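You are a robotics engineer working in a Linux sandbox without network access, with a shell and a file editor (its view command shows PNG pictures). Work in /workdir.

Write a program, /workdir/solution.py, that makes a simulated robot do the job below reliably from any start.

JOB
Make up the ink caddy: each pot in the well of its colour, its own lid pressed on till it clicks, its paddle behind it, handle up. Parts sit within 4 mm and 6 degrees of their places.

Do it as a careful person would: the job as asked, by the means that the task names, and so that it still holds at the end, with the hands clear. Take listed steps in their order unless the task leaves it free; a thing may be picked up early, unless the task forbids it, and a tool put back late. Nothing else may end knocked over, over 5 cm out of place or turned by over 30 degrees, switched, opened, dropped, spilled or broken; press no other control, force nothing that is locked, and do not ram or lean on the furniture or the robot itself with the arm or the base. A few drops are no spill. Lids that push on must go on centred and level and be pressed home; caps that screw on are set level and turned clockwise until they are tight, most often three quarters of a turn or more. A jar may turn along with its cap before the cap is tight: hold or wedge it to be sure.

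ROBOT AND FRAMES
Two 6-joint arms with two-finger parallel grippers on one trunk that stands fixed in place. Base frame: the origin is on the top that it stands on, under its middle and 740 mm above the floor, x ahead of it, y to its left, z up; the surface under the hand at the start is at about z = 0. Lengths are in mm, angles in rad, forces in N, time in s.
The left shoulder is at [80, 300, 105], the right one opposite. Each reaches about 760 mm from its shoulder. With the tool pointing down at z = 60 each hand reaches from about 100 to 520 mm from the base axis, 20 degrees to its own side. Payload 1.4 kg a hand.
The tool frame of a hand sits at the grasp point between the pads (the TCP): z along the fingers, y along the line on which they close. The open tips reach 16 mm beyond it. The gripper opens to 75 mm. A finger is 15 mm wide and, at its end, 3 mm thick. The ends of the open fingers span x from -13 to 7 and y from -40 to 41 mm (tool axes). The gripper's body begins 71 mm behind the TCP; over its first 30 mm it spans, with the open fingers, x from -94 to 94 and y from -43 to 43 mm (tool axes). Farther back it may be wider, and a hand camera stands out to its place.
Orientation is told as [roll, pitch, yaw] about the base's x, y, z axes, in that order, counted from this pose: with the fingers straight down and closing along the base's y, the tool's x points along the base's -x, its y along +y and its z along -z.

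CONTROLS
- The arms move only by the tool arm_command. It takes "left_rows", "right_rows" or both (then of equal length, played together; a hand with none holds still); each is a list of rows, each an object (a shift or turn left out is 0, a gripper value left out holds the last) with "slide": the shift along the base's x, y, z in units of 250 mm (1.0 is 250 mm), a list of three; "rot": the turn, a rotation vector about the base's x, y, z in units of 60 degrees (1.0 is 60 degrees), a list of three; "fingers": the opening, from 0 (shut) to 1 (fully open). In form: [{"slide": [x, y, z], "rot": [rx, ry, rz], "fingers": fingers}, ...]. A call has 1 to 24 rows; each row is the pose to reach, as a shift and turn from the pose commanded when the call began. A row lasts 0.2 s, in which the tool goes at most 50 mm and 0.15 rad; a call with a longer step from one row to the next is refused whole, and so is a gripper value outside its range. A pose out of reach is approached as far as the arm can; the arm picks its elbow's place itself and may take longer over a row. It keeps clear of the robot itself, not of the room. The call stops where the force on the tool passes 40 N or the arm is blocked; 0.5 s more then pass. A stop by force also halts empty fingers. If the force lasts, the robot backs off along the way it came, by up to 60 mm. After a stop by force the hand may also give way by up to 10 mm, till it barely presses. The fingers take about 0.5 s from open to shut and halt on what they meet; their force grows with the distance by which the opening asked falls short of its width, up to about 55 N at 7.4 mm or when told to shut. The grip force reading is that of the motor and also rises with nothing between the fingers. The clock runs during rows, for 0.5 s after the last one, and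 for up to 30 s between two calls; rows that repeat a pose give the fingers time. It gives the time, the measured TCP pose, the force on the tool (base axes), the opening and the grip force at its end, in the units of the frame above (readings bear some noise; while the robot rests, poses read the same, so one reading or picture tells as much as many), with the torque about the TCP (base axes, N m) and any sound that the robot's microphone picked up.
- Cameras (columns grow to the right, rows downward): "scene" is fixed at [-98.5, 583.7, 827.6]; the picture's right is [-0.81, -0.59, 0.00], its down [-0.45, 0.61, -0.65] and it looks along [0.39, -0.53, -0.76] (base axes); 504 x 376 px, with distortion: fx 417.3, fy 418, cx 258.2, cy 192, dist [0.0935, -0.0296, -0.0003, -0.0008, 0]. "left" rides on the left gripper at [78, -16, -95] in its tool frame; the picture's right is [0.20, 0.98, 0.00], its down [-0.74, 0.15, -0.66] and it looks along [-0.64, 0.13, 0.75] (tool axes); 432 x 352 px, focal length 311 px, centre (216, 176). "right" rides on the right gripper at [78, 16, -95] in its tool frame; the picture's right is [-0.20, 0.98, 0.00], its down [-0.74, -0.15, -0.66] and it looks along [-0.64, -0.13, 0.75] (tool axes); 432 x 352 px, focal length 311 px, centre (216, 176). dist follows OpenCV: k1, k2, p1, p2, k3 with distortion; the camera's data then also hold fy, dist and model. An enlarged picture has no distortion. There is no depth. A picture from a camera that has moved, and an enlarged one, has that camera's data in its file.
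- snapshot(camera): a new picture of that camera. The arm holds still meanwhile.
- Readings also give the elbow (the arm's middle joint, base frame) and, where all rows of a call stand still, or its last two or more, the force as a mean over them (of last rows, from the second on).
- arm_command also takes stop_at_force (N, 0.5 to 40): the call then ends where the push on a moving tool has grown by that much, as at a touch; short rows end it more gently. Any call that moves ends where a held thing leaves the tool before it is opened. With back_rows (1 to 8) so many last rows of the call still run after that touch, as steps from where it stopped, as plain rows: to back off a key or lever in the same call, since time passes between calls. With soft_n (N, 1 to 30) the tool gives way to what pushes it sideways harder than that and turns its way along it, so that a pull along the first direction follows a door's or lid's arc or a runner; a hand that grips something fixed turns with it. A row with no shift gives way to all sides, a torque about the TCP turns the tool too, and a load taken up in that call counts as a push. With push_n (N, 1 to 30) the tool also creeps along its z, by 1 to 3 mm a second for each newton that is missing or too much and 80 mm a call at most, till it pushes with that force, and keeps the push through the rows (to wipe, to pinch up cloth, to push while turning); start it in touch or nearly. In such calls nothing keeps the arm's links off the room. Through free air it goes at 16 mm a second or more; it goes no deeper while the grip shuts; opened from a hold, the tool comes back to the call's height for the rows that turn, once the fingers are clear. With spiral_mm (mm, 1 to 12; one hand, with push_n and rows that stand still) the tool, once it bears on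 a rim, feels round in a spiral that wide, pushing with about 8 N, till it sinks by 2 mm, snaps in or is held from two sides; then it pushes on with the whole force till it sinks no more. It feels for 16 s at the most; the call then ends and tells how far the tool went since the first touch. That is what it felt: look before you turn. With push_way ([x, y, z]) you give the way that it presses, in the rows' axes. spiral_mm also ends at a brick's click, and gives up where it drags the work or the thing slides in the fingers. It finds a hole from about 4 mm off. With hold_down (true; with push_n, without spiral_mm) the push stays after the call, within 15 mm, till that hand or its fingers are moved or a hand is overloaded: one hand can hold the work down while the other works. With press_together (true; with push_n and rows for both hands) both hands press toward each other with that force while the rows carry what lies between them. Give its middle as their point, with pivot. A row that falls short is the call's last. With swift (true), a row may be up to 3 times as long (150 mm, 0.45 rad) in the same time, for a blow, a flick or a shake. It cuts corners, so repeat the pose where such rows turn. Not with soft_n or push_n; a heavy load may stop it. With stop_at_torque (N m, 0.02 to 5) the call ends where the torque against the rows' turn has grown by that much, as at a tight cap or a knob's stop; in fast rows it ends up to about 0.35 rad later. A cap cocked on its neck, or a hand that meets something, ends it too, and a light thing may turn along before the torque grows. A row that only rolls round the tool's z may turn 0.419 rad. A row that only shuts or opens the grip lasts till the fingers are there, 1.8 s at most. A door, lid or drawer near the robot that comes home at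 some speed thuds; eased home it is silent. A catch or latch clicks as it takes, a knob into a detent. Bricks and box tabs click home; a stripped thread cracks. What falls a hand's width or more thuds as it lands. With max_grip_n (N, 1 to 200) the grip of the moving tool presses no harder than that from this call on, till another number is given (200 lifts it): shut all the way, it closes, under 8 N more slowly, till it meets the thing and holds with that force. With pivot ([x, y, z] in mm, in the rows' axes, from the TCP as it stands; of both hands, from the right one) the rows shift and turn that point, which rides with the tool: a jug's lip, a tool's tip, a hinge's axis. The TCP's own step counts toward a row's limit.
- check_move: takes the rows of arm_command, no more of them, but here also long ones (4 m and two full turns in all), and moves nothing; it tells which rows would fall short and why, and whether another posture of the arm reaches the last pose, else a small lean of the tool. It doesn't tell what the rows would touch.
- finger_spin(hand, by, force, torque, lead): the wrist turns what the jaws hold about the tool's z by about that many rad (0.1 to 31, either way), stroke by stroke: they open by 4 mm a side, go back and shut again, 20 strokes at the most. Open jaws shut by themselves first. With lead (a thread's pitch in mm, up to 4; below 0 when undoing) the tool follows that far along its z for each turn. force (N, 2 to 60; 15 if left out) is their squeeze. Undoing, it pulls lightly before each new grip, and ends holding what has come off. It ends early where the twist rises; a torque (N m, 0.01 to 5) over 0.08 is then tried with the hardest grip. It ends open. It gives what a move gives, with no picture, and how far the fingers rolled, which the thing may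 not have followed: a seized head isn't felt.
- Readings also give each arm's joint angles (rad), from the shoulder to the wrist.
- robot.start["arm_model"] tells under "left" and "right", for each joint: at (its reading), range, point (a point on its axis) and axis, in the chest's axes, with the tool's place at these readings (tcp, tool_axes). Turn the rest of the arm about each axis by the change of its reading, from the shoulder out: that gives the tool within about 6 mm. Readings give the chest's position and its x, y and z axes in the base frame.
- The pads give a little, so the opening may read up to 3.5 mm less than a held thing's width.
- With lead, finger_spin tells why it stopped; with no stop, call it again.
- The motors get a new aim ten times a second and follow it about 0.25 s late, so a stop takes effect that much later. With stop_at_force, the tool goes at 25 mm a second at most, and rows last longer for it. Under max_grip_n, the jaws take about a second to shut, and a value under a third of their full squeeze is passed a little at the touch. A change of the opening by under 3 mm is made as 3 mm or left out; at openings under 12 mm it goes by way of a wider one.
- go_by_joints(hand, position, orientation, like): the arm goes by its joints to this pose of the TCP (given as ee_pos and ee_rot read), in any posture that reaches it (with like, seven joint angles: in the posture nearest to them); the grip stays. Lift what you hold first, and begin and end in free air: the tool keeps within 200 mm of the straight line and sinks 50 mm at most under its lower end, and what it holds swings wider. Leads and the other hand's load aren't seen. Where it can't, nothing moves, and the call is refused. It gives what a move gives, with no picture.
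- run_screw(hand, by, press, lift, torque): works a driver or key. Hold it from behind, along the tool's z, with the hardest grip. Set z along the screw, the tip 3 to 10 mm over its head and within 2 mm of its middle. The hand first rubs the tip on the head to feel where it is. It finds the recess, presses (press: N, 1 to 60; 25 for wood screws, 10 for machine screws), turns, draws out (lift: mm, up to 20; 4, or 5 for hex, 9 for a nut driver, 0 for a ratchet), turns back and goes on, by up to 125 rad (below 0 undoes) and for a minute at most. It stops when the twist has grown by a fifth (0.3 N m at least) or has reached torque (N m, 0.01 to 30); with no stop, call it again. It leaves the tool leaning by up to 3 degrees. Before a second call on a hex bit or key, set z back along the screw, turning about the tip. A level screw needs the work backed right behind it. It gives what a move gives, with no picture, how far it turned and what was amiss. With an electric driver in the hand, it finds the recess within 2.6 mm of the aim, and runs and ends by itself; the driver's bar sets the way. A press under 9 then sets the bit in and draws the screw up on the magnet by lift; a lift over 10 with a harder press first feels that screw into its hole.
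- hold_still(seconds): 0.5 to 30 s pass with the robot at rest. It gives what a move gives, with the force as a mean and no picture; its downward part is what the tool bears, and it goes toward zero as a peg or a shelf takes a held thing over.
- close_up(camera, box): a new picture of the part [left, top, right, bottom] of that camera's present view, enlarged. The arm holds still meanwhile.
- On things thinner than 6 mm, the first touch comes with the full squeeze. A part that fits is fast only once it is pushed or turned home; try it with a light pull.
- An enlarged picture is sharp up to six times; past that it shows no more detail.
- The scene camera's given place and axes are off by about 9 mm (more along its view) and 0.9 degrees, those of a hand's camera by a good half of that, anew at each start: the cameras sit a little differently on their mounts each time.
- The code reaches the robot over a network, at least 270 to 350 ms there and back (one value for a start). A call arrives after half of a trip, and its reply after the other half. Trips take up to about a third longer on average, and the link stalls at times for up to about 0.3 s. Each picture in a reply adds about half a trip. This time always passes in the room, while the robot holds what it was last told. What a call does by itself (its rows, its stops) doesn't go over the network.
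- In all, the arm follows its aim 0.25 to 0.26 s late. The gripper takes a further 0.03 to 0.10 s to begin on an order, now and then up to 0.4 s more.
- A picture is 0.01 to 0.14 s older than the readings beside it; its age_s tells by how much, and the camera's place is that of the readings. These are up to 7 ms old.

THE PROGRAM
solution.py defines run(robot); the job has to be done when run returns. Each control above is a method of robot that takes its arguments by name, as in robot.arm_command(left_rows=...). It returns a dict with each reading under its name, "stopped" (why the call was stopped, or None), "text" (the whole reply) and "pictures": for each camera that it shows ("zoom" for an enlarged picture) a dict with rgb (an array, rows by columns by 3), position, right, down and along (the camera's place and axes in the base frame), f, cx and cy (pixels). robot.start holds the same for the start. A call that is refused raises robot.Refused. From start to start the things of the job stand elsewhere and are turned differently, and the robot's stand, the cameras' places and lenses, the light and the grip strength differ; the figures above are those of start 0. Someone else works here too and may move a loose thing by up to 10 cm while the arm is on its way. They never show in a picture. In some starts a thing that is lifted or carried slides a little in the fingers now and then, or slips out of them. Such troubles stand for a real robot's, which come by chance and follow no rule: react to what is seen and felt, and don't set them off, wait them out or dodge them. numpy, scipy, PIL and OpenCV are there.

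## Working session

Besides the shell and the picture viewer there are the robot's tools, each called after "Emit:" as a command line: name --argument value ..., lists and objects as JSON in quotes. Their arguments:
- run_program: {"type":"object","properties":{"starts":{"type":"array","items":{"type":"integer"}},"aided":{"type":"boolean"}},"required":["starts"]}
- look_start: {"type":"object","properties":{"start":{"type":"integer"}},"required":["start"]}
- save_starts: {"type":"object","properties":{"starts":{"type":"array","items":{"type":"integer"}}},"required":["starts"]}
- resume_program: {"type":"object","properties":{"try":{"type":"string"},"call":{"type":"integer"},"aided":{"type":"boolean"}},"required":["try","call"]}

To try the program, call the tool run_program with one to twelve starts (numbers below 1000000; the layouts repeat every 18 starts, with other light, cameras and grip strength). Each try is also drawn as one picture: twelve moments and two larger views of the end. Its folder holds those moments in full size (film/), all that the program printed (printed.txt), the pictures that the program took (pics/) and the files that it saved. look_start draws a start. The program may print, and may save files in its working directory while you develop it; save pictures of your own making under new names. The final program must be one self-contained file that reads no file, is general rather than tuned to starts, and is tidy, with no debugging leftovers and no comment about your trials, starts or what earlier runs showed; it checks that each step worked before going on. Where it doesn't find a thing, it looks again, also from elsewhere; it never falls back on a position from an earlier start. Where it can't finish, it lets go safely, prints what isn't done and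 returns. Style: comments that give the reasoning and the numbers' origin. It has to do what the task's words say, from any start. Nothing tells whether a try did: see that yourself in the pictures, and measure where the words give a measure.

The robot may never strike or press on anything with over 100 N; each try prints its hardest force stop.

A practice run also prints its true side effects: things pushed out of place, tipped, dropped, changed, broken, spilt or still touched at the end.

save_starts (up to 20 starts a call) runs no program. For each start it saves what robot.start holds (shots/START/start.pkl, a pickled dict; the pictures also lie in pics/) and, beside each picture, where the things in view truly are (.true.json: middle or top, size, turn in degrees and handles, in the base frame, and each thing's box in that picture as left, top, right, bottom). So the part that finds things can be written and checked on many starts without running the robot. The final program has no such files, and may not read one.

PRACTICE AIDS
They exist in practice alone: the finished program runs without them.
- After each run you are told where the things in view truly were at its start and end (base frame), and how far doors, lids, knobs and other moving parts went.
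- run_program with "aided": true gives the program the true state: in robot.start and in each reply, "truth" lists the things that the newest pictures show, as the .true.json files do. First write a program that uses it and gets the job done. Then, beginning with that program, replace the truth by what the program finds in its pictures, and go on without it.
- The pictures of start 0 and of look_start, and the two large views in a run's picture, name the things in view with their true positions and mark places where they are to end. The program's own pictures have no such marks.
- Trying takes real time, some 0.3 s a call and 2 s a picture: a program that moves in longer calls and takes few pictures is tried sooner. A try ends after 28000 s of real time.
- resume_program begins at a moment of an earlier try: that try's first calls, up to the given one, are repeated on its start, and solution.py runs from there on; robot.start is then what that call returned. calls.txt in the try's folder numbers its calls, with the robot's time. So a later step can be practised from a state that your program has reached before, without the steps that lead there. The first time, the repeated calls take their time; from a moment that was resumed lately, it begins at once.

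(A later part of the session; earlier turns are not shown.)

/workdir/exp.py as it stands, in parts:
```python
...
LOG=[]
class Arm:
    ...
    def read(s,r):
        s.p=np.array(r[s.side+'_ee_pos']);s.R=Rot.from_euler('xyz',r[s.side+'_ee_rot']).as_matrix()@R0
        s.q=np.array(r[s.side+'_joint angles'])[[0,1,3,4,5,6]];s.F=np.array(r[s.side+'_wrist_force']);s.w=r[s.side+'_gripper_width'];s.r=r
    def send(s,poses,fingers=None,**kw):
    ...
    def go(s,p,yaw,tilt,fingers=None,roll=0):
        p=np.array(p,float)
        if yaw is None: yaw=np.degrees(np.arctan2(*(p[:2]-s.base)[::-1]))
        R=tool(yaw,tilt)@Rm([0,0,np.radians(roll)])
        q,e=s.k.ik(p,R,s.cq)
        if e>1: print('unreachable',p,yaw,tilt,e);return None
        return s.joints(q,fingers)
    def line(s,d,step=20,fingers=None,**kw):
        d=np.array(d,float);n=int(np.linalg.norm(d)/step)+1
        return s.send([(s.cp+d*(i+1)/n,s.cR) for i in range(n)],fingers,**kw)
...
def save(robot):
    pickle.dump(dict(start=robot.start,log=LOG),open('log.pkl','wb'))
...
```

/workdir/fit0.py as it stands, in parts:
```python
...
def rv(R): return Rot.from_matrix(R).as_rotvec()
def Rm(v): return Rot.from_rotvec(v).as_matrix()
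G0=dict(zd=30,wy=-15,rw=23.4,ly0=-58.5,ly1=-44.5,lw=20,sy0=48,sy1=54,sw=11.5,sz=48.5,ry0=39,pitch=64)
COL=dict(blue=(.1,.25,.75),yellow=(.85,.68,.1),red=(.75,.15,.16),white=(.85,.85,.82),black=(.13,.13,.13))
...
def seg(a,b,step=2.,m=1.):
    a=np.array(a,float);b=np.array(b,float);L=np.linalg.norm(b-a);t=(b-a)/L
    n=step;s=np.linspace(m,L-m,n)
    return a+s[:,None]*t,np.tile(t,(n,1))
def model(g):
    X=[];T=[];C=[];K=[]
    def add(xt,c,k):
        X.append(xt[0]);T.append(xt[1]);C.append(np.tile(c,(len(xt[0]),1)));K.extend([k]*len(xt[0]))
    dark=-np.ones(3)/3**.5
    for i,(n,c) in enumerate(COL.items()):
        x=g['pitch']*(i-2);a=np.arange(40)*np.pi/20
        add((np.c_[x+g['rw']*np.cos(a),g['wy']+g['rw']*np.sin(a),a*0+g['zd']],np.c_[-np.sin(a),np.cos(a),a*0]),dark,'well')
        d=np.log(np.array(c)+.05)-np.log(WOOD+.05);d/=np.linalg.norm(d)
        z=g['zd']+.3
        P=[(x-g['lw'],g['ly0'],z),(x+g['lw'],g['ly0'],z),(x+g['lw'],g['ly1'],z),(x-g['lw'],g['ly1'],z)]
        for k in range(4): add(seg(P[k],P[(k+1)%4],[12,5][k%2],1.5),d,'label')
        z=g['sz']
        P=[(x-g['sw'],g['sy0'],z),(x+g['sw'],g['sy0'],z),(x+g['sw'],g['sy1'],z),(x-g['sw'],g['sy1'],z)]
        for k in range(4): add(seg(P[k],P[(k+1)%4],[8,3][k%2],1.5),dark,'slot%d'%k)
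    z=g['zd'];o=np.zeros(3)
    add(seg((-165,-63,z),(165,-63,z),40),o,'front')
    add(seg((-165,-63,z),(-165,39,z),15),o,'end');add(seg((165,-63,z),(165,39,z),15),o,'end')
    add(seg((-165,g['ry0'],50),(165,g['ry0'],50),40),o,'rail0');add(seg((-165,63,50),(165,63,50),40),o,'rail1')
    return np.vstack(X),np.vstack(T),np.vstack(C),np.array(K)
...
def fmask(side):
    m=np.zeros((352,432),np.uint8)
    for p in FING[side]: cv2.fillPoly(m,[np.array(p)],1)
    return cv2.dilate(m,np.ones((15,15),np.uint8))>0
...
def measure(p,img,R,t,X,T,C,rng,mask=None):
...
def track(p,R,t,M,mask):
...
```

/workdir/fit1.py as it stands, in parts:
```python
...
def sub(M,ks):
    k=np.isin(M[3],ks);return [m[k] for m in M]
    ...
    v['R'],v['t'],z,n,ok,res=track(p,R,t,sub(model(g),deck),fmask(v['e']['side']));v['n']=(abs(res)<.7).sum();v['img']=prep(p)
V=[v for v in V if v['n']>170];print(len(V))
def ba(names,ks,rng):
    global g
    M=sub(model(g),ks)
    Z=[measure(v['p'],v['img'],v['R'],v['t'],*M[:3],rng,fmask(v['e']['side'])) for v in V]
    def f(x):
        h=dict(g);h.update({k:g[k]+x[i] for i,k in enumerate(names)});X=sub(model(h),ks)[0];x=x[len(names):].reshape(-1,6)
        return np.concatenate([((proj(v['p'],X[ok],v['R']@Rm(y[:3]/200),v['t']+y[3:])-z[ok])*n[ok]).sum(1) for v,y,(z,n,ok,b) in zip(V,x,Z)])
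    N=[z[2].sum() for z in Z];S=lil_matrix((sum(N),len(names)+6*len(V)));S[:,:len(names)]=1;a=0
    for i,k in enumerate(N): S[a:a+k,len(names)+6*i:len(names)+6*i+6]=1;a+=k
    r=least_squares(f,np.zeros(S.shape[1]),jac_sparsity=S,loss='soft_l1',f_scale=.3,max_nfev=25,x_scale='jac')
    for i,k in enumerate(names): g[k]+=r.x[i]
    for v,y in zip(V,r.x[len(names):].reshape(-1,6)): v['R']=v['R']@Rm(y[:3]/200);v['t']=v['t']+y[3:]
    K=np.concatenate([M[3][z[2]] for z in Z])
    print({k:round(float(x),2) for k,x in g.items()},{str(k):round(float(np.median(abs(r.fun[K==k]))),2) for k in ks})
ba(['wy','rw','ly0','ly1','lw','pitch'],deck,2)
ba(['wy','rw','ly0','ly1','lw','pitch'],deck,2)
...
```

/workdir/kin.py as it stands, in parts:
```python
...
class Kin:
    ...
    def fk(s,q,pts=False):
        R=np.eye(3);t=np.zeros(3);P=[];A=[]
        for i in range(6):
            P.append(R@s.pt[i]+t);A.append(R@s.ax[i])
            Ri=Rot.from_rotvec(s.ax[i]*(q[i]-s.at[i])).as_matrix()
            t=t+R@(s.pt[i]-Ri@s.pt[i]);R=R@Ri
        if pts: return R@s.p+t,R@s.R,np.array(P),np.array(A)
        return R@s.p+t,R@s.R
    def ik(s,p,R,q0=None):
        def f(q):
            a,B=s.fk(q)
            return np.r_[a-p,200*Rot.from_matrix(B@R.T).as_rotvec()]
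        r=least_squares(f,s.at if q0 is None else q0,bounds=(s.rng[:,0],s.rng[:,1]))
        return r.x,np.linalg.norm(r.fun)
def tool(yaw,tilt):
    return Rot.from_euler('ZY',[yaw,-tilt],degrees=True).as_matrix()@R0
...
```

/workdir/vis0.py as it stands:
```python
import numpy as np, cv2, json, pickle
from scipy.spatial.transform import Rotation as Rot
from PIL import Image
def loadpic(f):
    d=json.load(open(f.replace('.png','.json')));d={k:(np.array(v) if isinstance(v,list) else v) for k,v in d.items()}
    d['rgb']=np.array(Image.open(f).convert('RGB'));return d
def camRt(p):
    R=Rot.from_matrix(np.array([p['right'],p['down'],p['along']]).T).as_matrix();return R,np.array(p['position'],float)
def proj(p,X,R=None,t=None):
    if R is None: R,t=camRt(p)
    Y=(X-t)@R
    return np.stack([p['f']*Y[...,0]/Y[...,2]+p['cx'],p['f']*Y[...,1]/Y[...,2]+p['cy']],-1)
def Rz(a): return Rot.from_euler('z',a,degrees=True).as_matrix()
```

View /workdir/pics/m.png

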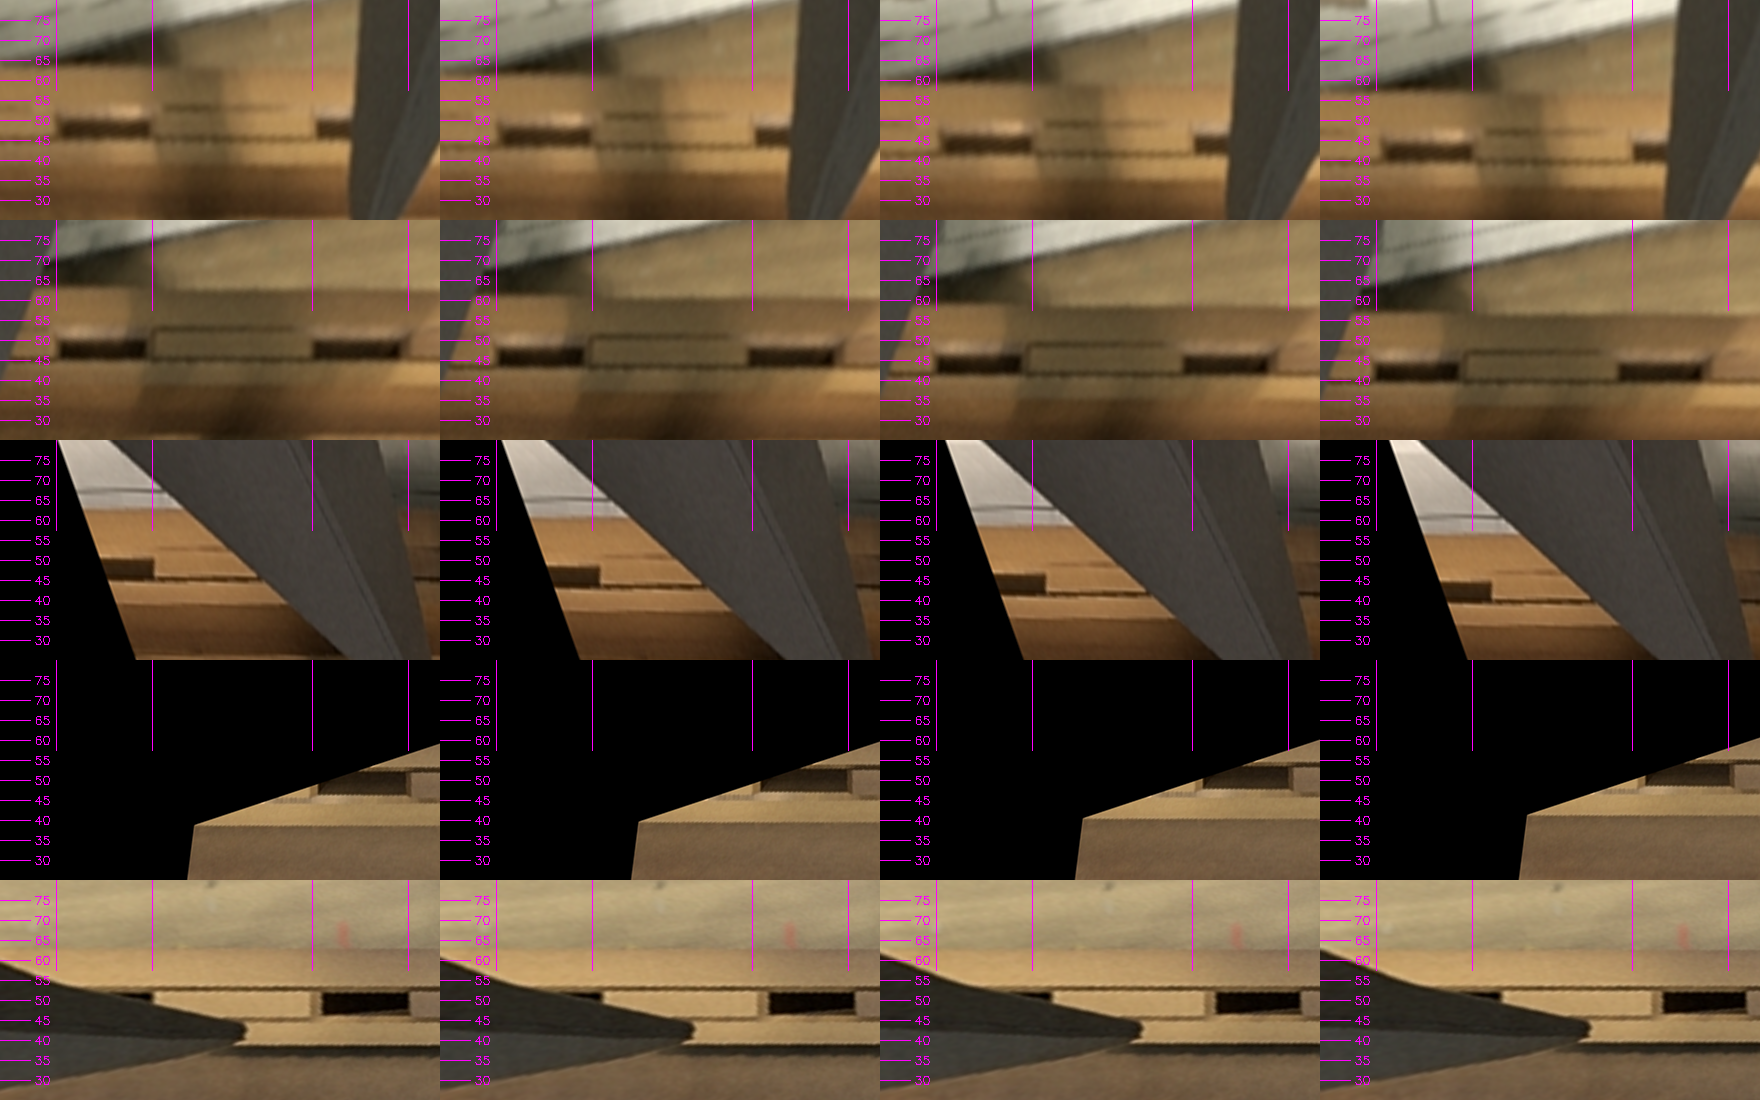

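```bash
cd /workdir; python3 - <<'E'
import re
s=open('fit0.py').read()
s=s.replace("G0=dict(zd=30,wy=-15,rw=23.4,ly0=-58.5,ly1=-44.5,lw=20,sy0=48,sy1=54,sw=11.5,sz=48.5,ry0=39,pitch=64)","G0=dict(zd=34,wy=-15,rw=23.33,ly0=-59,ly1=-45,lw=20,lz=.3,sy0=45,sy1=51.5,sw=11,sz=48.5,ry0=39,ry1=63,rz=50,pitch=64)")
s=s.replace("z=g['zd']+.3","z=g['zd']+g['lz']").replace("def model(g):","def model(g,rev=False):")
s=s.replace("""        for k in range(4): add(seg(P[k],P[(k+1)%4],[8,3][k%2],1.5),dark,'slot%d'%k)""","""        a,b=((98-g['sy1'],z),(98-g['sy0'],g['rz'])) if rev else ((g['sy0'],g['rz']),(g['sy1'],z))
        P=[(x-g['sw'],*a),(x+g['sw'],*a),(x+g['sw'],*b),(x-g['sw'],*b)]
        for k in range(4): add(seg(P[k],P[(k+1)%4],[8,3][k%2],1.5),dark,'slot%d'%k)""")
s=s.replace("(-165,g['ry0'],50),(165,g['ry0'],50)","(-165,g['ry0'],g['rz']),(165,g['ry0'],g['rz'])").replace("(-165,63,50),(165,63,50)","(-165,g['ry1'],g['rz']),(165,g['ry1'],g['rz'])")
open('fit0.py','w').write(s)
s=open('fit1.py').read()
s=s[:s.index("ba(['wy'")]
s=s.replace("M=sub(model(g),ks)\n    Z=[measure(v['p'],v['img'],v['R'],v['t'],*M[:3]","M=sub(model(g),ks);MM=[M,sub(model(g,True),ks)]\n    Z=[measure(v['p'],v['img'],v['R'],v['t'],*MM[v['s']==4][:3]")
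s=s.replace("X=sub(model(h),ks)[0]","XX=[sub(model(h,r),ks)[0] for r in (0,1)]").replace("X[ok],v","XX[v['s']==4][ok],v")
s=s.replace("V=[v for v in V if v['n']>170]","V0=V;V=[v for v in V if v['n']>170]")
s+='''
al=deck+['slot0','slot1','slot2','slot3','rail0','rail1']
for r in (3,2,2): ba(['wy','rw','ly0','ly1','lw','lz','sy0','sy1','sw','sz','ry0','ry1','rz'],al,r)
for v in V0:
    p=v['p'];R,t=camRt(p);R=v['Rc'].T@R;t=v['Rc'].T@(t-v['tc'])
    v['R'],v['t'],z,n,ok,res=track(p,R,t,model(g,v['s']==4),fmask(v['e']['side']));v['n']=(abs(res)<.7).sum()/ok.sum();del v['img']
print([round(float(v['n']),2) for v in V0])
pickle.dump((V0,g),open('V2.pkl','wb'))
'''
open('fit1.py','w').write(s)
E
python3 fit1.py
cat > fit2.py <<'E'
from fit0 import *
from kin import Kin
V,g=pickle.load(open('V2.pkl','rb'))
np.set_printoptions(suppress=True,linewidth=200)
for s in (0,3,4):
  st=pickle.load(open(f'runs/005_start{s}/log.pkl','rb'))['start']
  for side in ('left','right'):
    k=Kin(st,side);W=[v for v in V if v['s']==s and v['e']['side']==side and v['n']>.7]
    def f(x,mode):
        out=[]
        for v in W:
            e=v['e'];Rc,tc=camRt(v['p']);p,R,P,A=k.fk(e['q'],True)
            dq=x[:6]*.01*mode[0]
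            w=(A*dq[:,None]).sum(0);d=(np.cross(A,tc-P)*dq[:,None]).sum(0)
            Rp=Rm(w)@Rc@Rm(x[6:9]*.01);tp=tc+d+Rc@x[9:12]
            Rt=Rz(x[15])@v['Rc'];Ro=Rt@v['R'];to=Rt@v['t']+v['tc']+x[12:15]
            # error judged at a point 130 mm ahead of the camera
            out.append(np.r_[np.degrees(rv(Ro@Rp.T))*2,to+Ro[:,2]*130-tp-Rp[:,2]*130])
        return np.array(out)
    for mode in ((0,),(1,)):
        pr=np.r_[[.1]*6,[.3 if mode[0] else .01]*3,[.05]*3,[.5 if mode[0] else .01]*4]
        r=least_squares(lambda x:np.r_[f(x,mode).ravel(),x*pr],np.zeros(16))
        E=f(r.x,mode);print(s,side,len(W),mode,'rms deg',(E[:,:3].std(0)/2).round(2),'mm',E[:,3:].std(0).round(2),'dq',(r.x[:6]*.573).round(1),'cam',(r.x[6:9]*.573).round(1),r.x[9:12].round(1),r.x[12:].round(1))
E
python3 fit2.py
```

```text
43
{'zd': 34.0, 'wy': -14.94, 'rw': 23.34, 'ly0': -59.05, 'ly1': -44.7, 'lw': 20.12, 'lz': 0.31, 'sy0': 45.22, 'sy1': 52.01, 'sw': 11.1, 'sz': 48.05, 'ry0': 38.91, 'ry1': 63.08, 'rz': 49.88, 'pitch': 64.0} {'well': 0.14, 'label': 0.27, 'front': 0.22, 'end': 0.15, 'slot0': 0.11, 'slot1': 0.31, 'slot2': 0.16, 'slot3': 0.4, 'rail0': 0.11, 'rail1': 0.2}
{'zd': 34.0, 'wy': -14.92, 'rw': 23.34, 'ly0': -59.02, 'ly1': -44.67, 'lw': 20.12, 'lz': 0.3, 'sy0': 45.24, 'sy1': 51.99, 'sw': 11.11, 'sz': 48.11, 'ry0': 38.93, 'ry1': 63.08, 'rz': 49.89, 'pitch': 64.0} {'well': 0.14, 'label': 0.27, 'front': 0.16, 'end': 0.14, 'slot0': 0.1, 'slot1': 0.3, 'slot2': 0.16, 'slot3': 0.4, 'rail0': 0.1, 'rail1': 0.18}
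{'zd': 34.0, 'wy': -14.91, 'rw': 23.34, 'ly0': -59.02, 'ly1': -44.67, 'lw': 20.12, 'lz': 0.3, 'sy0': 45.24, 'sy1': 51.99, 'sw': 11.11, 'sz': 48.11, 'ry0': 38.93, 'ry1': 63.08, 'rz': 49.89, 'pitch': 64.0} {'well': 0.14, 'label': 0.28, 'front': 0.16, 'end': 0.14, 'slot0': 0.1, 'slot1': 0.3, 'slot2': 0.16, 'slot3': 0.39, 'rail0': 0.1, 'rail1': 0.18}
[0.96, 0.96, 0.96, 0.94, 0.95, 0.97, 0.95, 0.95, 0.93, 0.9, 0.91, 0.94, 0.97, 0.96, 0.94, 0.92, 0.98, 0.91, 0.95, 0.96, 0.91, 0.9, 0.96, 0.98, 0.95, 0.98, 0.96, 0.97, 0.96, 0.97, 0.97, 0.95, 0.9, 0.94, 0.96, 0.95, 0.94, 0.9, 0.93, 0.93, 0.96, 0.99, 0.96, 0.91, 0.92, 0.93, 0.96, 0.92, 0.93, 0.96, 0.91, 0.93, 0.99, 0.91, 0.88, 0.93, 0.95, 0.96, 0.93, 0.88, 0.99, 0.92, 0.97, 0.99, 0.89, 0.91]
0 left 11 (0,) rms deg [0.41 0.37 0.11] mm [0.79 1.04 1.16] dq [0. 0. 0. 0. 0. 0.] cam [ 1.4 -1.8  3.2] [12.7  6.6  1.1] [-3.1 -0.6  8.3 -1. ]
0 left 11 (1,) rms deg [0.17 0.12 0.11] mm [0.52 0.94 0.65] dq [-0.5  0.6 -0.2  1.2 -0.4 -3.2] cam [-0.1  0.3  0.4] [5.4 1.  3.7] [-2.9  3.1  2.  -0.2]
0 right 11 (0,) rms deg [0.58 0.97 0.13] mm [1.16 1.35 1.91] dq [0. 0. 0. 0. 0. 0.] cam [ 1.6 -0.3 -2.9] [-4.7  9.4 -5.8] [-5.6  8.2  8.7  0.2]
0 right 11 (1,) rms deg [0.36 0.21 0.13] mm [0.5  1.03 0.95] dq [-1.   0.5  0.   2.3  0.8 -1.5] cam [-0.5 -0.5 -0.2] [-2.3  3.6 -2.4] [-3.8 -3.7  2.6 -1.4]
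3 left 11 (0,) rms deg [0.24 0.2  0.11] mm [0.71 0.68 0.77] dq [0. 0. 0. 0. 0. 0.] cam [-0.1 -2.6  2.9] [ 8.7  2.9 -4.9] [-0.8  2.8  8.3 -1.2]
3 left 11 (1,) rms deg [0.24 0.15 0.11] mm [0.79 0.81 0.77] dq [ 0.3  0.3  0.1 -0.2  0.3 -3.2] cam [-0.2 -0.4 -0. ] [ 1.3 -0.2 -3.1] [-1.1  1.3  2.3 -1.1]
3 right 11 (0,) rms deg [0.19 0.37 0.12] mm [0.71 0.85 0.82] dq [0. 0. 0. 0. 0. 0.] cam [ 1.2  2.4 -4.4] [-4.3  4.7 -5.4] [-1.7 -1.   4.7  0. ]
3 right 11 (1,) rms deg [0.15 0.22 0.14] mm [0.61 0.89 0.57] dq [ 0.   0.5 -0.3  0.7  0.2 -4.2] cam [ 0.4 -0.1 -0.7] [ 4.5  1.8 -4.5] [-2.1 -2.1  1.2 -0.2]
4 left 11 (0,) rms deg [0.86 0.36 0.13] mm [1.03 0.89 0.79] dq [0. 0. 0. 0. 0. 0.] cam [-2.2  0.4 -1.2] [-3.7 -2.1 -0.8] [ 3.8  3.5  3.6 -1. ]
4 left 11 (1,) rms deg [0.29 0.11 0.1 ] mm [0.86 0.66 0.61] dq [ 0.9 -0.3  0.7 -2.2  0.7  1.2] cam [-0.4 -0.2 -0.4] [-1.  -0.1 -1.5] [ 3.9 -3.4  1.4 -1.7]
4 right 11 (0,) rms deg [0.37 1.39 0.14] mm [1.16 1.27 1.51] dq [0. 0. 0. 0. 0. 0.] cam [ 0.9 -1.7 -3.1] [3.2 3.5 5.1] [-4.7  5.8  6.5  0. ]
4 right 11 (1,) rms deg [0.19 0.13 0.13] mm [0.58 1.18 0.65] dq [ 0.1  0.7 -0.2  2.1  2.8 -0.6] cam [-0.3 -0.3  0.1] [1.3 1.7 6.4] [-3.9 -3.6  2.4 -0.7]
```

```bash
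cd /workdir; cat > solution.py <<'E'
import sys; sys.path.insert(0,'/workdir')
from exp import *
def run(robot):
    L=Arm(robot,'left')
    L.line([0,0,25]);L.go([330,200,160],None,10)
    L.go([340,0,120],None,10);L.go([340,0,100],None,10)
    LOG.append(dict(kind='mark'))
    q0=L.cq.copy()
    sg=np.array([1,1,-1,1,1,1.])
    for a in list(np.arange(0,-.051,-.004))+list(np.arange(-.048,.011,.004)):
        L.send([L.k.fk(q0+sg*a*[.5,1,1,.7,.7,.7])])
    LOG.append(dict(kind='mark'))
    for i in range(4): L.send([(L.cp,L.cR)])
    save(robot)
E
```

```text
(no output)
```

Emit:
run_program --starts '[3]'

```text
start 3: the program ran to its end; ended at 41 s after 36 calls; force stops 0; side effects: none; picture: runs/007_start3/film.png
truly, at the start (base frame, mm): ink caddy middle [369.0, 6.0, 25.0], turned -92.0 degrees; blue ink pot middle [405.0, 357.0, 35.0], turned -90.0 degrees; blue ink paddle middle [392.0, -366.0, 59.0], turned -95.0 degrees; yellow ink pot middle [285.0, 403.0, 35.0], turned -90.0 degrees; yellow ink paddle middle [405.0, -229.0, 59.0], turned -95.0 degrees; red ink pot middle [391.0, 432.0, 35.0], turned -90.0 degrees; red ink paddle middle [396.0, -320.0, 59.0], turned -95.0 degrees; white ink pot middle [389.0, 282.0, 35.0], turned -90.0 degrees; white ink paddle middle [391.0, -412.0, 59.0], turned -95.0 degrees; black ink pot middle [285.0, 313.0, 35.0], turned -90.0 degrees; black ink paddle middle [401.0, -274.0, 59.0], turned -95.0 degrees; blue pot lid middle [308.0, -390.0, 16.0], turned -95.0 degrees; yellow pot lid middle [323.0, -235.0, 16.0], turned -95.0 degrees; red pot lid middle [239.0, -266.0, 16.0], turned -95.0 degrees; white pot lid middle [315.0, -313.0, 16.0], turned -95.0 degrees; black pot lid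 middle [232.0, -345.0, 16.0], turned -95.0 degrees
truly, at the end (base frame, mm): ink caddy middle [369.0, 6.0, 25.0], turned -92.0 degrees; blue ink pot middle [405.0, 357.0, 35.0], turned -90.0 degrees; blue ink paddle middle [392.0, -366.0, 59.0], turned -95.0 degrees; yellow ink pot middle [285.0, 403.0, 35.0], turned -90.0 degrees; yellow ink paddle middle [405.0, -229.0, 59.0], turned -95.0 degrees; red ink pot middle [391.0, 432.0, 35.0], turned -90.0 degrees; red ink paddle middle [395.0, -321.0, 59.0], turned -95.0 degrees; white ink pot middle [389.0, 282.0, 35.0], turned -90.0 degrees; white ink paddle middle [391.0, -412.0, 59.0], turned -95.0 degrees; black ink pot middle [285.0, 313.0, 35.0], turned -90.0 degrees; black ink paddle middle [401.0, -274.0, 59.0], turned -95.0 degrees; blue pot lid middle [308.0, -390.0, 16.0], turned -95.0 degrees; yellow pot lid middle [323.0, -235.0, 16.0], turned -95.0 degrees; red pot lid middle [239.0, -266.0, 16.0], turned -95.0 degrees; white pot lid middle [315.0, -313.0, 16.0], turned -95.0 degrees; black pot lid middle [232.0, -345.0, 16.0], turned -95.0 degrees
```

```bash
cd /workdir; cat > an1.py <<'E'
from exp import *
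import sys,glob
np.set_printoptions(suppress=True,linewidth=200,precision=1)
D=pickle.load(open(sorted(glob.glob('runs/*/log.pkl'))[-1],'rb'));k=Kin(D['start'],'left')
q0=None
for e in D['log'][3:]:
    if e['kind']=='mark': print();continue
    q,_=k.ik(e['p'],e['R'],e['q'])
    if q0 is None:q0=e['cq']
    print('cmd',(e['cq']-q0)*1e3,'q',(e['q']-q0)*1e3,'d',(e['cq']-e['q'])*1e3,'fk-p',k.fk(e['q'])[0]-e['p'],'F',e['F'])
E
python3 an1.py
```

```text
cmd [0. 0. 0. 0. 0. 0.] q [ 0.2 -2.9  1.2 -2.3 -4.7  5.1] d [-0.2  2.9 -1.2  2.3  4.7 -5.1] fk-p [ 0.8  0.1 -0.1] F [ 3.9 -4.8  3.3]

cmd [0. 0. 0. 0. 0. 0.] q [-0.8 -2.9  3.2 -2.3 -4.7  5.1] d [ 0.8  2.9 -3.2  2.3  4.7 -5.1] fk-p [ 0.1 -0.2 -0.1] F [ 1.1 -1.3  1.2]
cmd [-2.  -4.   4.  -2.8 -2.8 -2.8] q [-0.8 -2.9  3.2 -2.3 -4.7  5.1] d [-1.2 -1.1  0.8 -0.5  1.9 -7.9] fk-p [-0.1 -0.5 -0.1] F [-0.2  0.5  0.1]
cmd [-4.  -8.   8.  -5.6 -5.6 -5.6] q [-2.8 -2.9  8.2 -7.3 -4.7 -2.9] d [-1.2 -5.1 -0.2  1.7 -0.9 -2.7] fk-p [-0.   0.1 -0.5] F [ 2.  -3.   1.5]
cmd [ -6.  -12.   12.   -8.4  -8.4  -8.4] q [-2.8 -2.9  8.2 -7.3 -4.7 -1.9] d [-3.2 -9.1  3.8 -1.1 -3.7 -6.5] fk-p [-0.  -0.  -0.4] F [ 1.8 -3.9  1.6]
cmd [ -8.  -16.   16.  -11.2 -11.2 -11.2] q [-4.8 -2.9 14.2 -8.3 -8.7 -9.9] d [ -3.2 -13.1   1.8  -2.9  -2.5  -1.3] fk-p [-0.6  0.2 -1. ] F [ 2.6 -3.4  1.7]
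cmd [-10. -20.  20. -14. -14. -14.] q [-6.8 -4.9 14.2 -8.3 -8.7 -9.9] d [ -3.2 -15.1   5.8  -5.7  -5.3  -4.1] fk-p [-0.2  0.4 -0.5] F [ 2.9 -3.8  1.9]
cmd [-12.  -24.   24.  -16.8 -16.8 -16.8] q [-6.8 -4.9 14.2 -8.3 -8.7 -9.9] d [ -5.2 -19.1   9.8  -8.5  -8.1  -6.9] fk-p [-0.2  0.4 -0.4] F [ 2.3 -2.8  0.7]
cmd [-14.  -28.   28.  -19.6 -19.6 -19.6] q [ -9.8 -14.9  26.2 -19.3 -15.7 -11.9] d [ -4.2 -13.1   1.8  -0.3  -3.9  -7.7] fk-p [-0.3 -0.5 -0.2] F [ 3.9 -5.   1.8]
cmd [-16.  -32.   32.  -22.4 -22.4 -22.4] q [ -9.8 -14.9  26.2 -19.3 -13.7 -11.9] d [ -6.2 -17.1   5.8  -3.1  -8.7 -10.5] fk-p [-0.  -0.3 -0.2] F [ 3.6 -2.6  0.9]
cmd [-18.  -36.   36.  -25.2 -25.2 -25.2] q [-13.8 -23.9  31.2 -21.3 -20.7 -18.9] d [ -4.2 -12.1   4.8  -3.9  -4.5  -6.3] fk-p [ 0.2  0.3 -0.6] F [ 3.5 -4.6  1.6]
cmd [-20. -40.  40. -28. -28. -28.] q [-14.8 -25.9  36.2 -22.3 -20.7 -20.9] d [ -5.2 -14.1   3.8  -5.7  -7.3  -7.1] fk-p [-0.4 -0.4 -0.1] F [ 0.4 -1.3 -2. ]
cmd [-22.  -44.   44.  -30.8 -30.8 -30.8] q [-16.8 -25.9  36.2 -22.3 -20.7 -22.9] d [ -5.2 -18.1   7.8  -8.5 -10.1  -7.9] fk-p [ 0.1  0.1 -0.2] F [ 2.1 -3.2  0.3]
cmd [-24.  -48.   48.  -33.6 -33.6 -33.6] q [-20.8 -32.9  41.2 -26.3 -27.7 -29.9] d [ -3.2 -15.1   6.8  -7.3  -5.9  -3.7] fk-p [0.2 0.4 0. ] F [ 6.3 -7.3  2.3]
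cmd [-24.  -48.   48.  -33.6 -33.6 -33.6] q [-20.8 -32.9  45.2 -28.3 -27.7 -29.9] d [ -3.2 -15.1   2.8  -5.3  -5.9  -3.7] fk-p [ 0.3  0.3 -0.5] F [ 2.5 -4.3  0.8]
cmd [-22.  -44.   44.  -30.8 -30.8 -30.8] q [-20.8 -32.9  45.2 -28.3 -27.7 -29.9] d [ -1.2 -11.1  -1.2  -2.5  -3.1  -0.9] fk-p [ 0.2  0.3 -0.5] F [ 2.8 -4.   1.1]
cmd [-20. -40.  40. -28. -28. -28.] q [-20.8 -32.9  45.2 -26.3 -27.7 -29.9] d [ 0.8 -7.1 -5.2 -1.7 -0.3  1.9] fk-p [ 0.   0.3 -0.5] F [-0.5 -0.4 -0.6]
cmd [-18.  -36.   36.  -25.2 -25.2 -25.2] q [-16.8 -32.9  43.2 -26.3 -25.7 -29.9] d [-1.2 -3.1 -7.2  1.1  0.5  4.7] fk-p [-0.1 -0.5 -0.1] F [-1.9  2.1 -2.5]
cmd [-16.  -32.   32.  -22.4 -22.4 -22.4] q [-16.8 -32.9  43.2 -26.3 -25.7 -29.9] d [  0.8   0.9 -11.2   3.9   3.3   7.5] fk-p [ 0.  -0.3 -0.2] F [-1.4  0.8 -2.1]
cmd [-14.  -28.   28.  -19.6 -19.6 -19.6] q [-18.8 -32.9  43.2 -26.3 -25.7 -25.9] d [  4.8   4.9 -15.2   6.7   6.1   6.3] fk-p [ 0.3  0.2 -0.2] F [-2.2  2.4 -3.1]
cmd [-12.  -24.   24.  -16.8 -16.8 -16.8] q [-16.8 -32.9  43.2 -26.3 -25.7 -25.9] d [  4.8   8.9 -19.2   9.5   8.9   9.1] fk-p [-0.  -0.  -0.2] F [-1.   1.3 -1.6]
cmd [-10. -20.  20. -14. -14. -14.] q [-14.8 -32.9  31.2 -15.3 -20.7 -20.9] d [  4.8  12.9 -11.2   1.3   6.7   6.9] fk-p [0.2 0.2 0.3] F [-3.5  2.6 -1.4]
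cmd [ -8.  -16.   16.  -11.2 -11.2 -11.2] q [-14.8 -32.9  31.2 -15.3 -20.7 -18.9] d [  6.8  16.9 -15.2   4.1   9.5   7.7] fk-p [0.2 0.3 0.2] F [-1.3  2.4 -1.7]
cmd [ -6.  -12.   12.   -8.4  -8.4  -8.4] q [-14.8 -32.9  31.2 -17.3 -20.7 -18.9] d [  8.8  20.9 -19.2   8.9  12.3  10.5] fk-p [0.7 0.1 0.2] F [-0.8  2.2 -0.4]
cmd [-4.  -8.   8.  -5.6 -5.6 -5.6] q [-11.8 -18.9  15.2  -8.3 -11.7 -11.9] d [ 7.8 10.9 -7.2  2.7  6.1  6.3] fk-p [0.3 0.2 0.2] F [-0.5  1.5 -1.1]
cmd [-2.  -4.   4.  -2.8 -2.8 -2.8] q [ -7.8 -16.9  15.2  -8.3 -11.7  -8.9] d [  5.8  12.9 -11.2   5.5   8.9   6.1] fk-p [-0.5 -0.6 -0.3] F [-5.7  6.9 -3. ]
cmd [ 0. -0.  0. -0.  0. -0.] q [ -7.8 -16.9  15.2  -8.3 -11.7  -8.9] d [  7.8  16.9 -15.2   8.3  11.7   8.9] fk-p [-0.2 -0.2  0.1] F [-2.8  4.7 -1.7]
cmd [ 2.   4.  -4.   2.8  2.8  2.8] q [-0.8 -4.9  1.2 -0.3 -3.7 -6.9] d [ 2.8  8.9 -5.2  3.1  6.5  9.7] fk-p [-0.3 -0.4 -0. ] F [-3.9  4.  -2.6]
cmd [ 4.   8.  -8.   5.6  5.6  5.6] q [-0.8  0.1 -3.8  1.7 -3.7 -1.9] d [ 4.8  7.9 -4.2  3.9  9.3  7.5] fk-p [-0.6 -0.5  0.3] F [-5.5  8.  -3.8]

cmd [ 4.   8.  -8.   5.6  5.6  5.6] q [-0.8  0.1 -3.8  1.7 -3.7 -1.9] d [ 4.8  7.9 -4.2  3.9  9.3  7.5] fk-p [-0.6 -0.3  0.2] F [-3.3  3.2 -2.2]
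cmd [ 4.   8.  -8.   5.6  5.6  5.6] q [-0.8  0.1 -3.8  1.7 -3.7 -1.9] d [ 4.8  7.9 -4.2  3.9  9.3  7.5] fk-p [-0.6 -0.3  0.1] F [-3.6  4.2 -0.5]
cmd [ 4.   8.  -8.   5.6  5.6  5.6] q [-0.8  0.1 -3.8  1.7 -3.7 -1.9] d [ 4.8  7.9 -4.2  3.9  9.3  7.5] fk-p [-0.6 -0.2  0.1] F [-3.1  3.5 -2.3]
cmd [ 4.   8.  -8.   5.6  5.6  5.6] q [-0.8  2.1 -5.8  1.7 -3.7 -1.9] d [ 4.8  5.9 -2.2  3.9  9.3  7.5] fk-p [-0.3 -0.5 -0.2] F [-2.8  4.1 -2.1]
```

```bash
cd /workdir; cat > solution.py <<'E'
import sys; sys.path.insert(0,'/workdir')
from exp import *
np.set_printoptions(suppress=True,linewidth=200,precision=2)
def run(robot):
    L=Arm(robot,'left')
    L.line([0,0,25]);L.go([330,200,160],None,10)
    rng=np.random.default_rng(0)
    for P,tilt in (([340,0,100],10),([330,130,90],0)):
        L.go(P,None,tilt)
        p0,R0_=L.cp.copy(),L.cR.copy();q0=L.cq.copy()
        up=L.k.ik(p0+[0,0,15],R0_,q0)[0]-q0
        print('up',up*1e3)
        for name,A,prof in (('vert fast',up,[1,1,0]),('vert slow',up,[1,1,.8,.6,.4,.2,0]),
            ('all fast',np.array([.016,-.045,.045,-.03,.03,.025]),[1,1,0]),('all mid',np.array([.016,-.045,.045,-.03,.03,.025]),[1,1,.6,.25,0]),
            ('all slow',np.array([.016,-.045,.045,-.03,.03,.025]),[1,1,.8,.6,.4,.25,.1,0])):
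            E=[];Q=[]
            for i in range(8):
                p=p0+rng.normal(0,1.5,3);q=L.k.ik(p,R0_,q0)[0]
                L.send([L.k.fk(q+A*s) for s in prof])
                e=L.p+L.R[:,2]*40-p-R0_[:,2]*40
                E.append([e[:2]@R0_[:2,0],e[:2]@R0_[:2,1],e[2]]);Q.append((L.q-q)*1e3)
            print(name,'mean',np.mean(E,0),'sd',np.std(E,0),'q',np.mean(Q,0).round(1),np.std(Q,0).round(1))
E
```

```text
(no output)
```

Emit:
run_program --starts '[3,5]'

```text
start 3: the program ran to its end; ended at 160 s after 84 calls; force stops 0; side effects: none; picture: runs/008_start3/film.png
truly, at the start (base frame, mm): ink caddy middle [369.0, 6.0, 25.0], turned -92.0 degrees; blue ink pot middle [405.0, 357.0, 35.0], turned -90.0 degrees; blue ink paddle middle [392.0, -366.0, 59.0], turned -95.0 degrees; yellow ink pot middle [285.0, 403.0, 35.0], turned -90.0 degrees; yellow ink paddle middle [405.0, -229.0, 59.0], turned -95.0 degrees; red ink pot middle [391.0, 432.0, 35.0], turned -90.0 degrees; red ink paddle middle [396.0, -320.0, 59.0], turned -95.0 degrees; white ink pot middle [389.0, 282.0, 35.0], turned -90.0 degrees; white ink paddle middle [391.0, -412.0, 59.0], turned -95.0 degrees; black ink pot middle [285.0, 313.0, 35.0], turned -90.0 degrees; black ink paddle middle [401.0, -274.0, 59.0], turned -95.0 degrees; blue pot lid middle [308.0, -390.0, 16.0], turned -95.0 degrees; yellow pot lid middle [323.0, -235.0, 16.0], turned -95.0 degrees; red pot lid middle [239.0, -266.0, 16.0], turned -95.0 degrees; white pot lid middle [315.0, -313.0, 16.0], turned -95.0 degrees; black pot lid middle [232.0, -345.0, 16.0], turned -95.0 degrees
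truly, at the end (base frame, mm): ink caddy middle [369.0, 6.0, 25.0], turned -92.0 degrees; blue ink pot middle [405.0, 357.0, 35.0], turned -90.0 degrees; blue ink paddle middle [392.0, -366.0, 59.0], turned -95.0 degrees; yellow ink pot middle [285.0, 403.0, 35.0], turned -90.0 degrees; yellow ink paddle middle [405.0, -229.0, 59.0], turned -95.0 degrees; red ink pot middle [391.0, 432.0, 35.0], turned -90.0 degrees; red ink paddle middle [395.0, -321.0, 59.0], turned -95.0 degrees; white ink pot middle [389.0, 282.0, 35.0], turned -90.0 degrees; white ink paddle middle [391.0, -412.0, 59.0], turned -95.0 degrees; black ink pot middle [285.0, 313.0, 35.0], turned -90.0 degrees; black ink paddle middle [401.0, -274.0, 59.0], turned -95.0 degrees; blue pot lid middle [308.0, -390.0, 16.0], turned -95.0 degrees; yellow pot lid middle [323.0, -235.0, 16.0], turned -95.0 degrees; red pot lid middle [239.0, -266.0, 16.0], turned -95.0 degrees; white pot lid middle [315.0, -313.0, 16.0], turned -95.0 degrees; black pot lid middle [232.0, -345.0, 16.0], turned -95.0 degrees
up [ -0.     6.72 -70.23  63.51   0.    -0.  ]
vert fast mean [-0.54 -0.75  4.13] sd [0.92 1.28 2.04] q [ -1.9  -2.5 -11.8   9.5  -8.8  -1.4] [2.8 4.6 8.6 6.2 0.7 4.2]
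vert slow mean [ 0.01 -1.16  0.72] sd [0.4  0.59 1.91] q [ -0.9   6.9 -13.4  11.5  -8.6  -1.8] [1.8 5.6 3.6 2.  0.5 2.5]
all fast mean [ 0.81 -0.89  4.16] sd [0.8  1.07 1.01] q [  3.4 -17.   11.2  -5.    3.5   6.2] [1.7 3.5 8.7 5.  1.8 3. ]
all mid mean [ 0.4  -0.6   3.17] sd [0.83 0.4  0.84] q [  4.4 -15.6  12.9  -8.1   6.2   7.4] [0.7 2.3 4.6 3.6 2.5 1.7]
all slow mean [ 0.59 -0.58  2.9 ] sd [0.65 0.54 0.38] q [  4.9 -14.3  11.4  -6.2   7.8   5.9] [1.6 4.  6.2 4.3 1.7 2.4]
up [  0.    -3.5  -54.81  58.31   0.     0.  ]
vert fast mean [0.19 1.5  0.44] sd [0.81 0.93 2.02] q [-1.6  4.3 -6.   6.2  3.3 -1.3] [2.8 5.4 4.7 3.5 0.  3.8]
vert slow mean [-0.61  0.97  3.28] sd [0.3  0.43 1.56] q [-0.4 -3.5 -8.3  7.5  3.3 -0.5] [1.4 4.4 2.5 1.9 0.  1.5]
all fast mean [ 1.14 -0.89  1.23] sd [0.39 0.45 0.39] q [  5.5 -13.5  13.   -7.    5.7   7.2] [1.4 1.8 3.1 2.  2.1 2.2]
all mid mean [ 0.41 -1.07  1.72] sd [0.52 0.92 0.67] q [  5.9 -13.6  10.5  -7.2   5.7   8.6] [2.9 3.3 4.  2.3 2.5 3.1]
all slow mean [ 0.88 -1.1   1.03] sd [0.77 0.51 0.42] q [  7.4 -14.5  14.3  -9.2   8.4  10.7] [1.9 3.5 5.3 3.1 1.5 2. ]

start 5: the program ran to its end; ended at 161 s after 84 calls; force stops 0; side effects: none; picture: runs/008_start5/film.png
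truly, at the start (base frame, mm): ink caddy middle [349.0, 4.0, 25.0], turned -87.0 degrees; blue ink pot middle [395.0, 319.0, 35.0], turned -93.0 degrees; blue ink paddle middle [402.0, -378.0, 59.0], turned -92.0 degrees; yellow ink pot middle [278.0, 371.0, 35.0], turned -93.0 degrees; yellow ink paddle middle [408.0, -240.0, 59.0], turned -92.0 degrees; red ink pot middle [384.0, 395.0, 35.0], turned -93.0 degrees; red ink paddle middle [404.0, -332.0, 59.0], turned -92.0 degrees; white ink pot middle [360.0, 225.0, 35.0], turned 160.0 degrees; white ink paddle middle [401.0, -424.0, 59.0], turned -92.0 degrees; black ink pot middle [289.0, 278.0, 35.0], turned 172.0 degrees; black ink paddle middle [406.0, -286.0, 59.0], turned -92.0 degrees; blue pot lid middle [320.0, -406.0, 16.0], turned -92.0 degrees; yellow pot lid middle [326.0, -250.0, 16.0], turned -92.0 degrees; red pot lid middle [245.0, -285.0, 16.0], turned -92.0 degrees; white pot lid middle [323.0, -328.0, 16.0], turned -92.0 degrees; black pot lid middle [241.0, -365.0, 16.0], turned -92.0 degrees
truly, at the end (base frame, mm): ink caddy middle [349.0, 4.0, 25.0], turned -87.0 degrees; blue ink pot middle [395.0, 319.0, 35.0], turned -93.0 degrees; blue ink paddle middle [402.0, -378.0, 59.0], turned -92.0 degrees; yellow ink pot middle [278.0, 371.0, 35.0], turned -93.0 degrees; yellow ink paddle middle [408.0, -240.0, 59.0], turned -92.0 degrees; red ink pot middle [384.0, 395.0, 35.0], turned -93.0 degrees; red ink paddle middle [404.0, -332.0, 59.0], turned -92.0 degrees; white ink pot middle [360.0, 225.0, 35.0], turned 160.0 degrees; white ink paddle middle [401.0, -424.0, 59.0], turned -92.0 degrees; black ink pot middle [289.0, 278.0, 35.0], turned 172.0 degrees; black ink paddle middle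 [406.0, -286.0, 59.0], turned -92.0 degrees; blue pot lid middle [320.0, -406.0, 16.0], turned -92.0 degrees; yellow pot lid middle [326.0, -250.0, 16.0], turned -92.0 degrees; red pot lid middle [245.0, -285.0, 16.0], turned -92.0 degrees; white pot lid middle [323.0, -328.0, 16.0], turned -92.0 degrees; black pot lid middle [241.0, -365.0, 16.0], turned -92.0 degrees
up [ -0.     6.67 -70.13  63.47   0.    -0.  ]
vert fast mean [-0.24 -2.13  4.72] sd [0.8  1.08 1.15] q [  1.2  -3.3 -13.9  11.9  -6.8   2.6] [2.6 4.9 7.5 3.5 0.7 4. ]
vert slow mean [-0.07 -2.33  1.44] sd [0.66 0.5  2.45] q [  2.6   6.2 -15.9  13.1  -6.6   2.1] [0.8 5.5 3.1 1.5 0.5 2.4]
all fast mean [ 0.61 -0.68  3.71] sd [0.63 0.31 1.09] q [  4.  -13.8   7.4  -3.6   5.6   7.2] [1.3 2.9 4.  2.7 2.1 2.1]
all mid mean [ 0.78 -0.83  2.95] sd [0.34 0.29 0.66] q [  5.3 -14.1  10.4  -5.2   8.    8.4] [1.4 3.1 3.1 2.5 1.7 2.6]
all slow mean [ 0.22 -0.68  2.85] sd [0.55 0.39 0.53] q [ 5.  -8.2  2.3 -0.7  8.6 10.2] [0.9 4.9 7.  4.9 1.8 1.8]
up [ -0.    -3.52 -54.79  58.3    0.    -0.  ]
vert fast mean [-1.3   0.61 -0.82] sd [0.82 0.96 1.57] q [  1.1  11.9 -12.    5.7   5.3   1.7] [2.7 5.4 5.1 2.3 0.  3.6]
vert slow mean [-0.79  0.33  1.83] sd [0.36 0.36 1.17] q [  1.6   1.8 -10.3   7.2   3.3   0.6] [1.  4.6 2.6 1.2 0.  1.4]
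all fast mean [ 0.61 -1.02  2.45] sd [0.44 0.57 0.72] q [  5.8 -11.2   5.2  -1.5   5.5   9.4] [1.6 3.  3.7 3.2 1.2 2.4]
all mid mean [ 0.39 -1.22  1.11] sd [0.46 0.5  0.54] q [ 7.  -9.6  6.9 -5.1  7.  11.2] [2.  1.9 2.9 2.  2.  1.9]
all slow mean [ 0.52 -0.76  1.22] sd [0.36 0.42 0.42] q [ 7.  -9.2  6.6 -4.4  9.6 10.9] [1.  2.7 2.8 2.4 1.3 1.2]
```

```bash
cd /workdir; cat > reach.py <<'E'
from kin import *
import json
st=pickle.load(open('shots/0/start.pkl','rb'))
K={s:Kin(st,s) for s in('left','right')}
def need(side,p,yaw):
    b=np.array([60,300 if side=='left' else -300])
    if yaw is None: yaw=np.degrees(np.arctan2(*(p[:2]-b)[::-1]))
    for t in range(0,46,5):
        q,e=K[side].ik(p,tool(yaw,t))
        if e<.5 and q[2]>.45 and q[3]<1.49: return t
    return 99
for s in (0,2,4,6,9,11,13,14,17):
    c=[t for t in json.load(open(f'shots/{s}/pics/000_scene.true.json'))['things'] if t['name']=='ink caddy'][0]
    R=Rot.from_euler('z',c['yaw'],degrees=True).as_matrix();o=np.r_[c['centre'][:2],0];y=(c['yaw']+180)%180-90
    print(s,'wells',[(need('left',o+R@[64*k,-15,105],None),need('right',o+R@[64*k,-15,105],None)) for k in range(-2,3)],'slots',[(need('left',o+R@[64*k,49,135],y),need('right',o+R@[64*k,49,135],y)) for k in range(-2,3)])
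E
python3 reach.py
python3 - <<'E'
from vis0 import *
D=pickle.load(open('runs/006_start3/log.pkl','rb'))
P=[e for e in D['log'] if e['kind']=='pic' and e['tag']=='fingz']
ims=[]
for e in (P[0],P[2],P[5],P[7]):
    p=e['pic'];R,t=camRt(p);Rt=e['R'].T@R;tt=e['R'].T@(t-e['p'])
    print(e['side'],e['w'],tt.round(1),Rt.T.round(3).tolist(),p['f'],p['cx'],p['cy'])
    im=cv2.resize((255*(p['rgb']/255)**.6).astype('uint8'),None,fx=2,fy=2,interpolation=cv2.INTER_CUBIC)
    for sg in (1,-1):
        for X in ([0,0,16],[0,0,0],[7,0,0],[-7,0,0],[0,0,-20]):
            u=proj(p,np.array(X)+[0,sg*e['w']/2,0.],Rt,tt)*2;cv2.circle(im,tuple(u.astype(int)),2,(0,255,0),-1)
    ims.append(im)
Image.fromarray(np.vstack([np.hstack(ims[:2]),np.hstack(ims[2:])])).save('pics/m.png')
E
```

```text
0 wells [(0, 25), (0, 10), (5, 5), (10, 0), (20, 0)] slots [(10, 99), (10, 30), (20, 15), (25, 5), (40, 0)]
2 wells [(0, 10), (0, 5), (5, 0), (15, 0), (25, 0)] slots [(5, 30), (10, 15), (20, 5), (30, 0), (99, 0)]
4 wells [(25, 0), (15, 0), (10, 10), (5, 15), (0, 30)] slots [(30, 0), (15, 0), (5, 10), (0, 20), (0, 40)]
6 wells [(0, 10), (0, 0), (5, 0), (15, 0), (30, 0)] slots [(0, 20), (10, 15), (20, 10), (45, 5), (99, 5)]
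9 wells [(0, 15), (0, 5), (10, 0), (15, 0), (30, 0)] slots [(10, 35), (15, 20), (25, 10), (40, 5), (99, 0)]
11 wells [(0, 40), (0, 25), (0, 15), (0, 5), (5, 0)] slots [(0, 99), (0, 99), (5, 35), (10, 20), (20, 10)]
13 wells [(0, 30), (0, 20), (5, 10), (10, 0), (20, 0)] slots [(10, 99), (15, 40), (20, 25), (30, 15), (45, 10)]
14 wells [(0, 40), (0, 30), (0, 15), (0, 10), (5, 0)] slots [(5, 99), (5, 99), (5, 40), (10, 20), (20, 10)]
17 wells [(0, 25), (5, 15), (10, 5), (15, 0), (25, 0)] slots [(10, 99), (15, 35), (20, 20), (35, 10), (45, 5)]
left 75.1 [ 78.  -15.9 -94.8] [[0.203, 0.979, -0.003], [-0.739, 0.151, -0.656], [-0.642, 0.135, 0.755]] 546.3 221.3 186.5
left 22.9 [ 78.  -16.  -94.7] [[0.203, 0.979, -0.003], [-0.739, 0.151, -0.656], [-0.642, 0.136, 0.754]] 546.3 221.3 186.5
right 75.1 [ 78.3  15.7 -94.7] [[-0.203, 0.979, -0.002], [-0.738, -0.154, -0.657], [-0.644, -0.132, 0.753]] 546.3 221.3 186.5
right 22.9 [ 78.6  15.7 -94.8] [[-0.203, 0.979, -0.002], [-0.738, -0.154, -0.657], [-0.643, -0.132, 0.754]] 546.3 221.3 186.5
```

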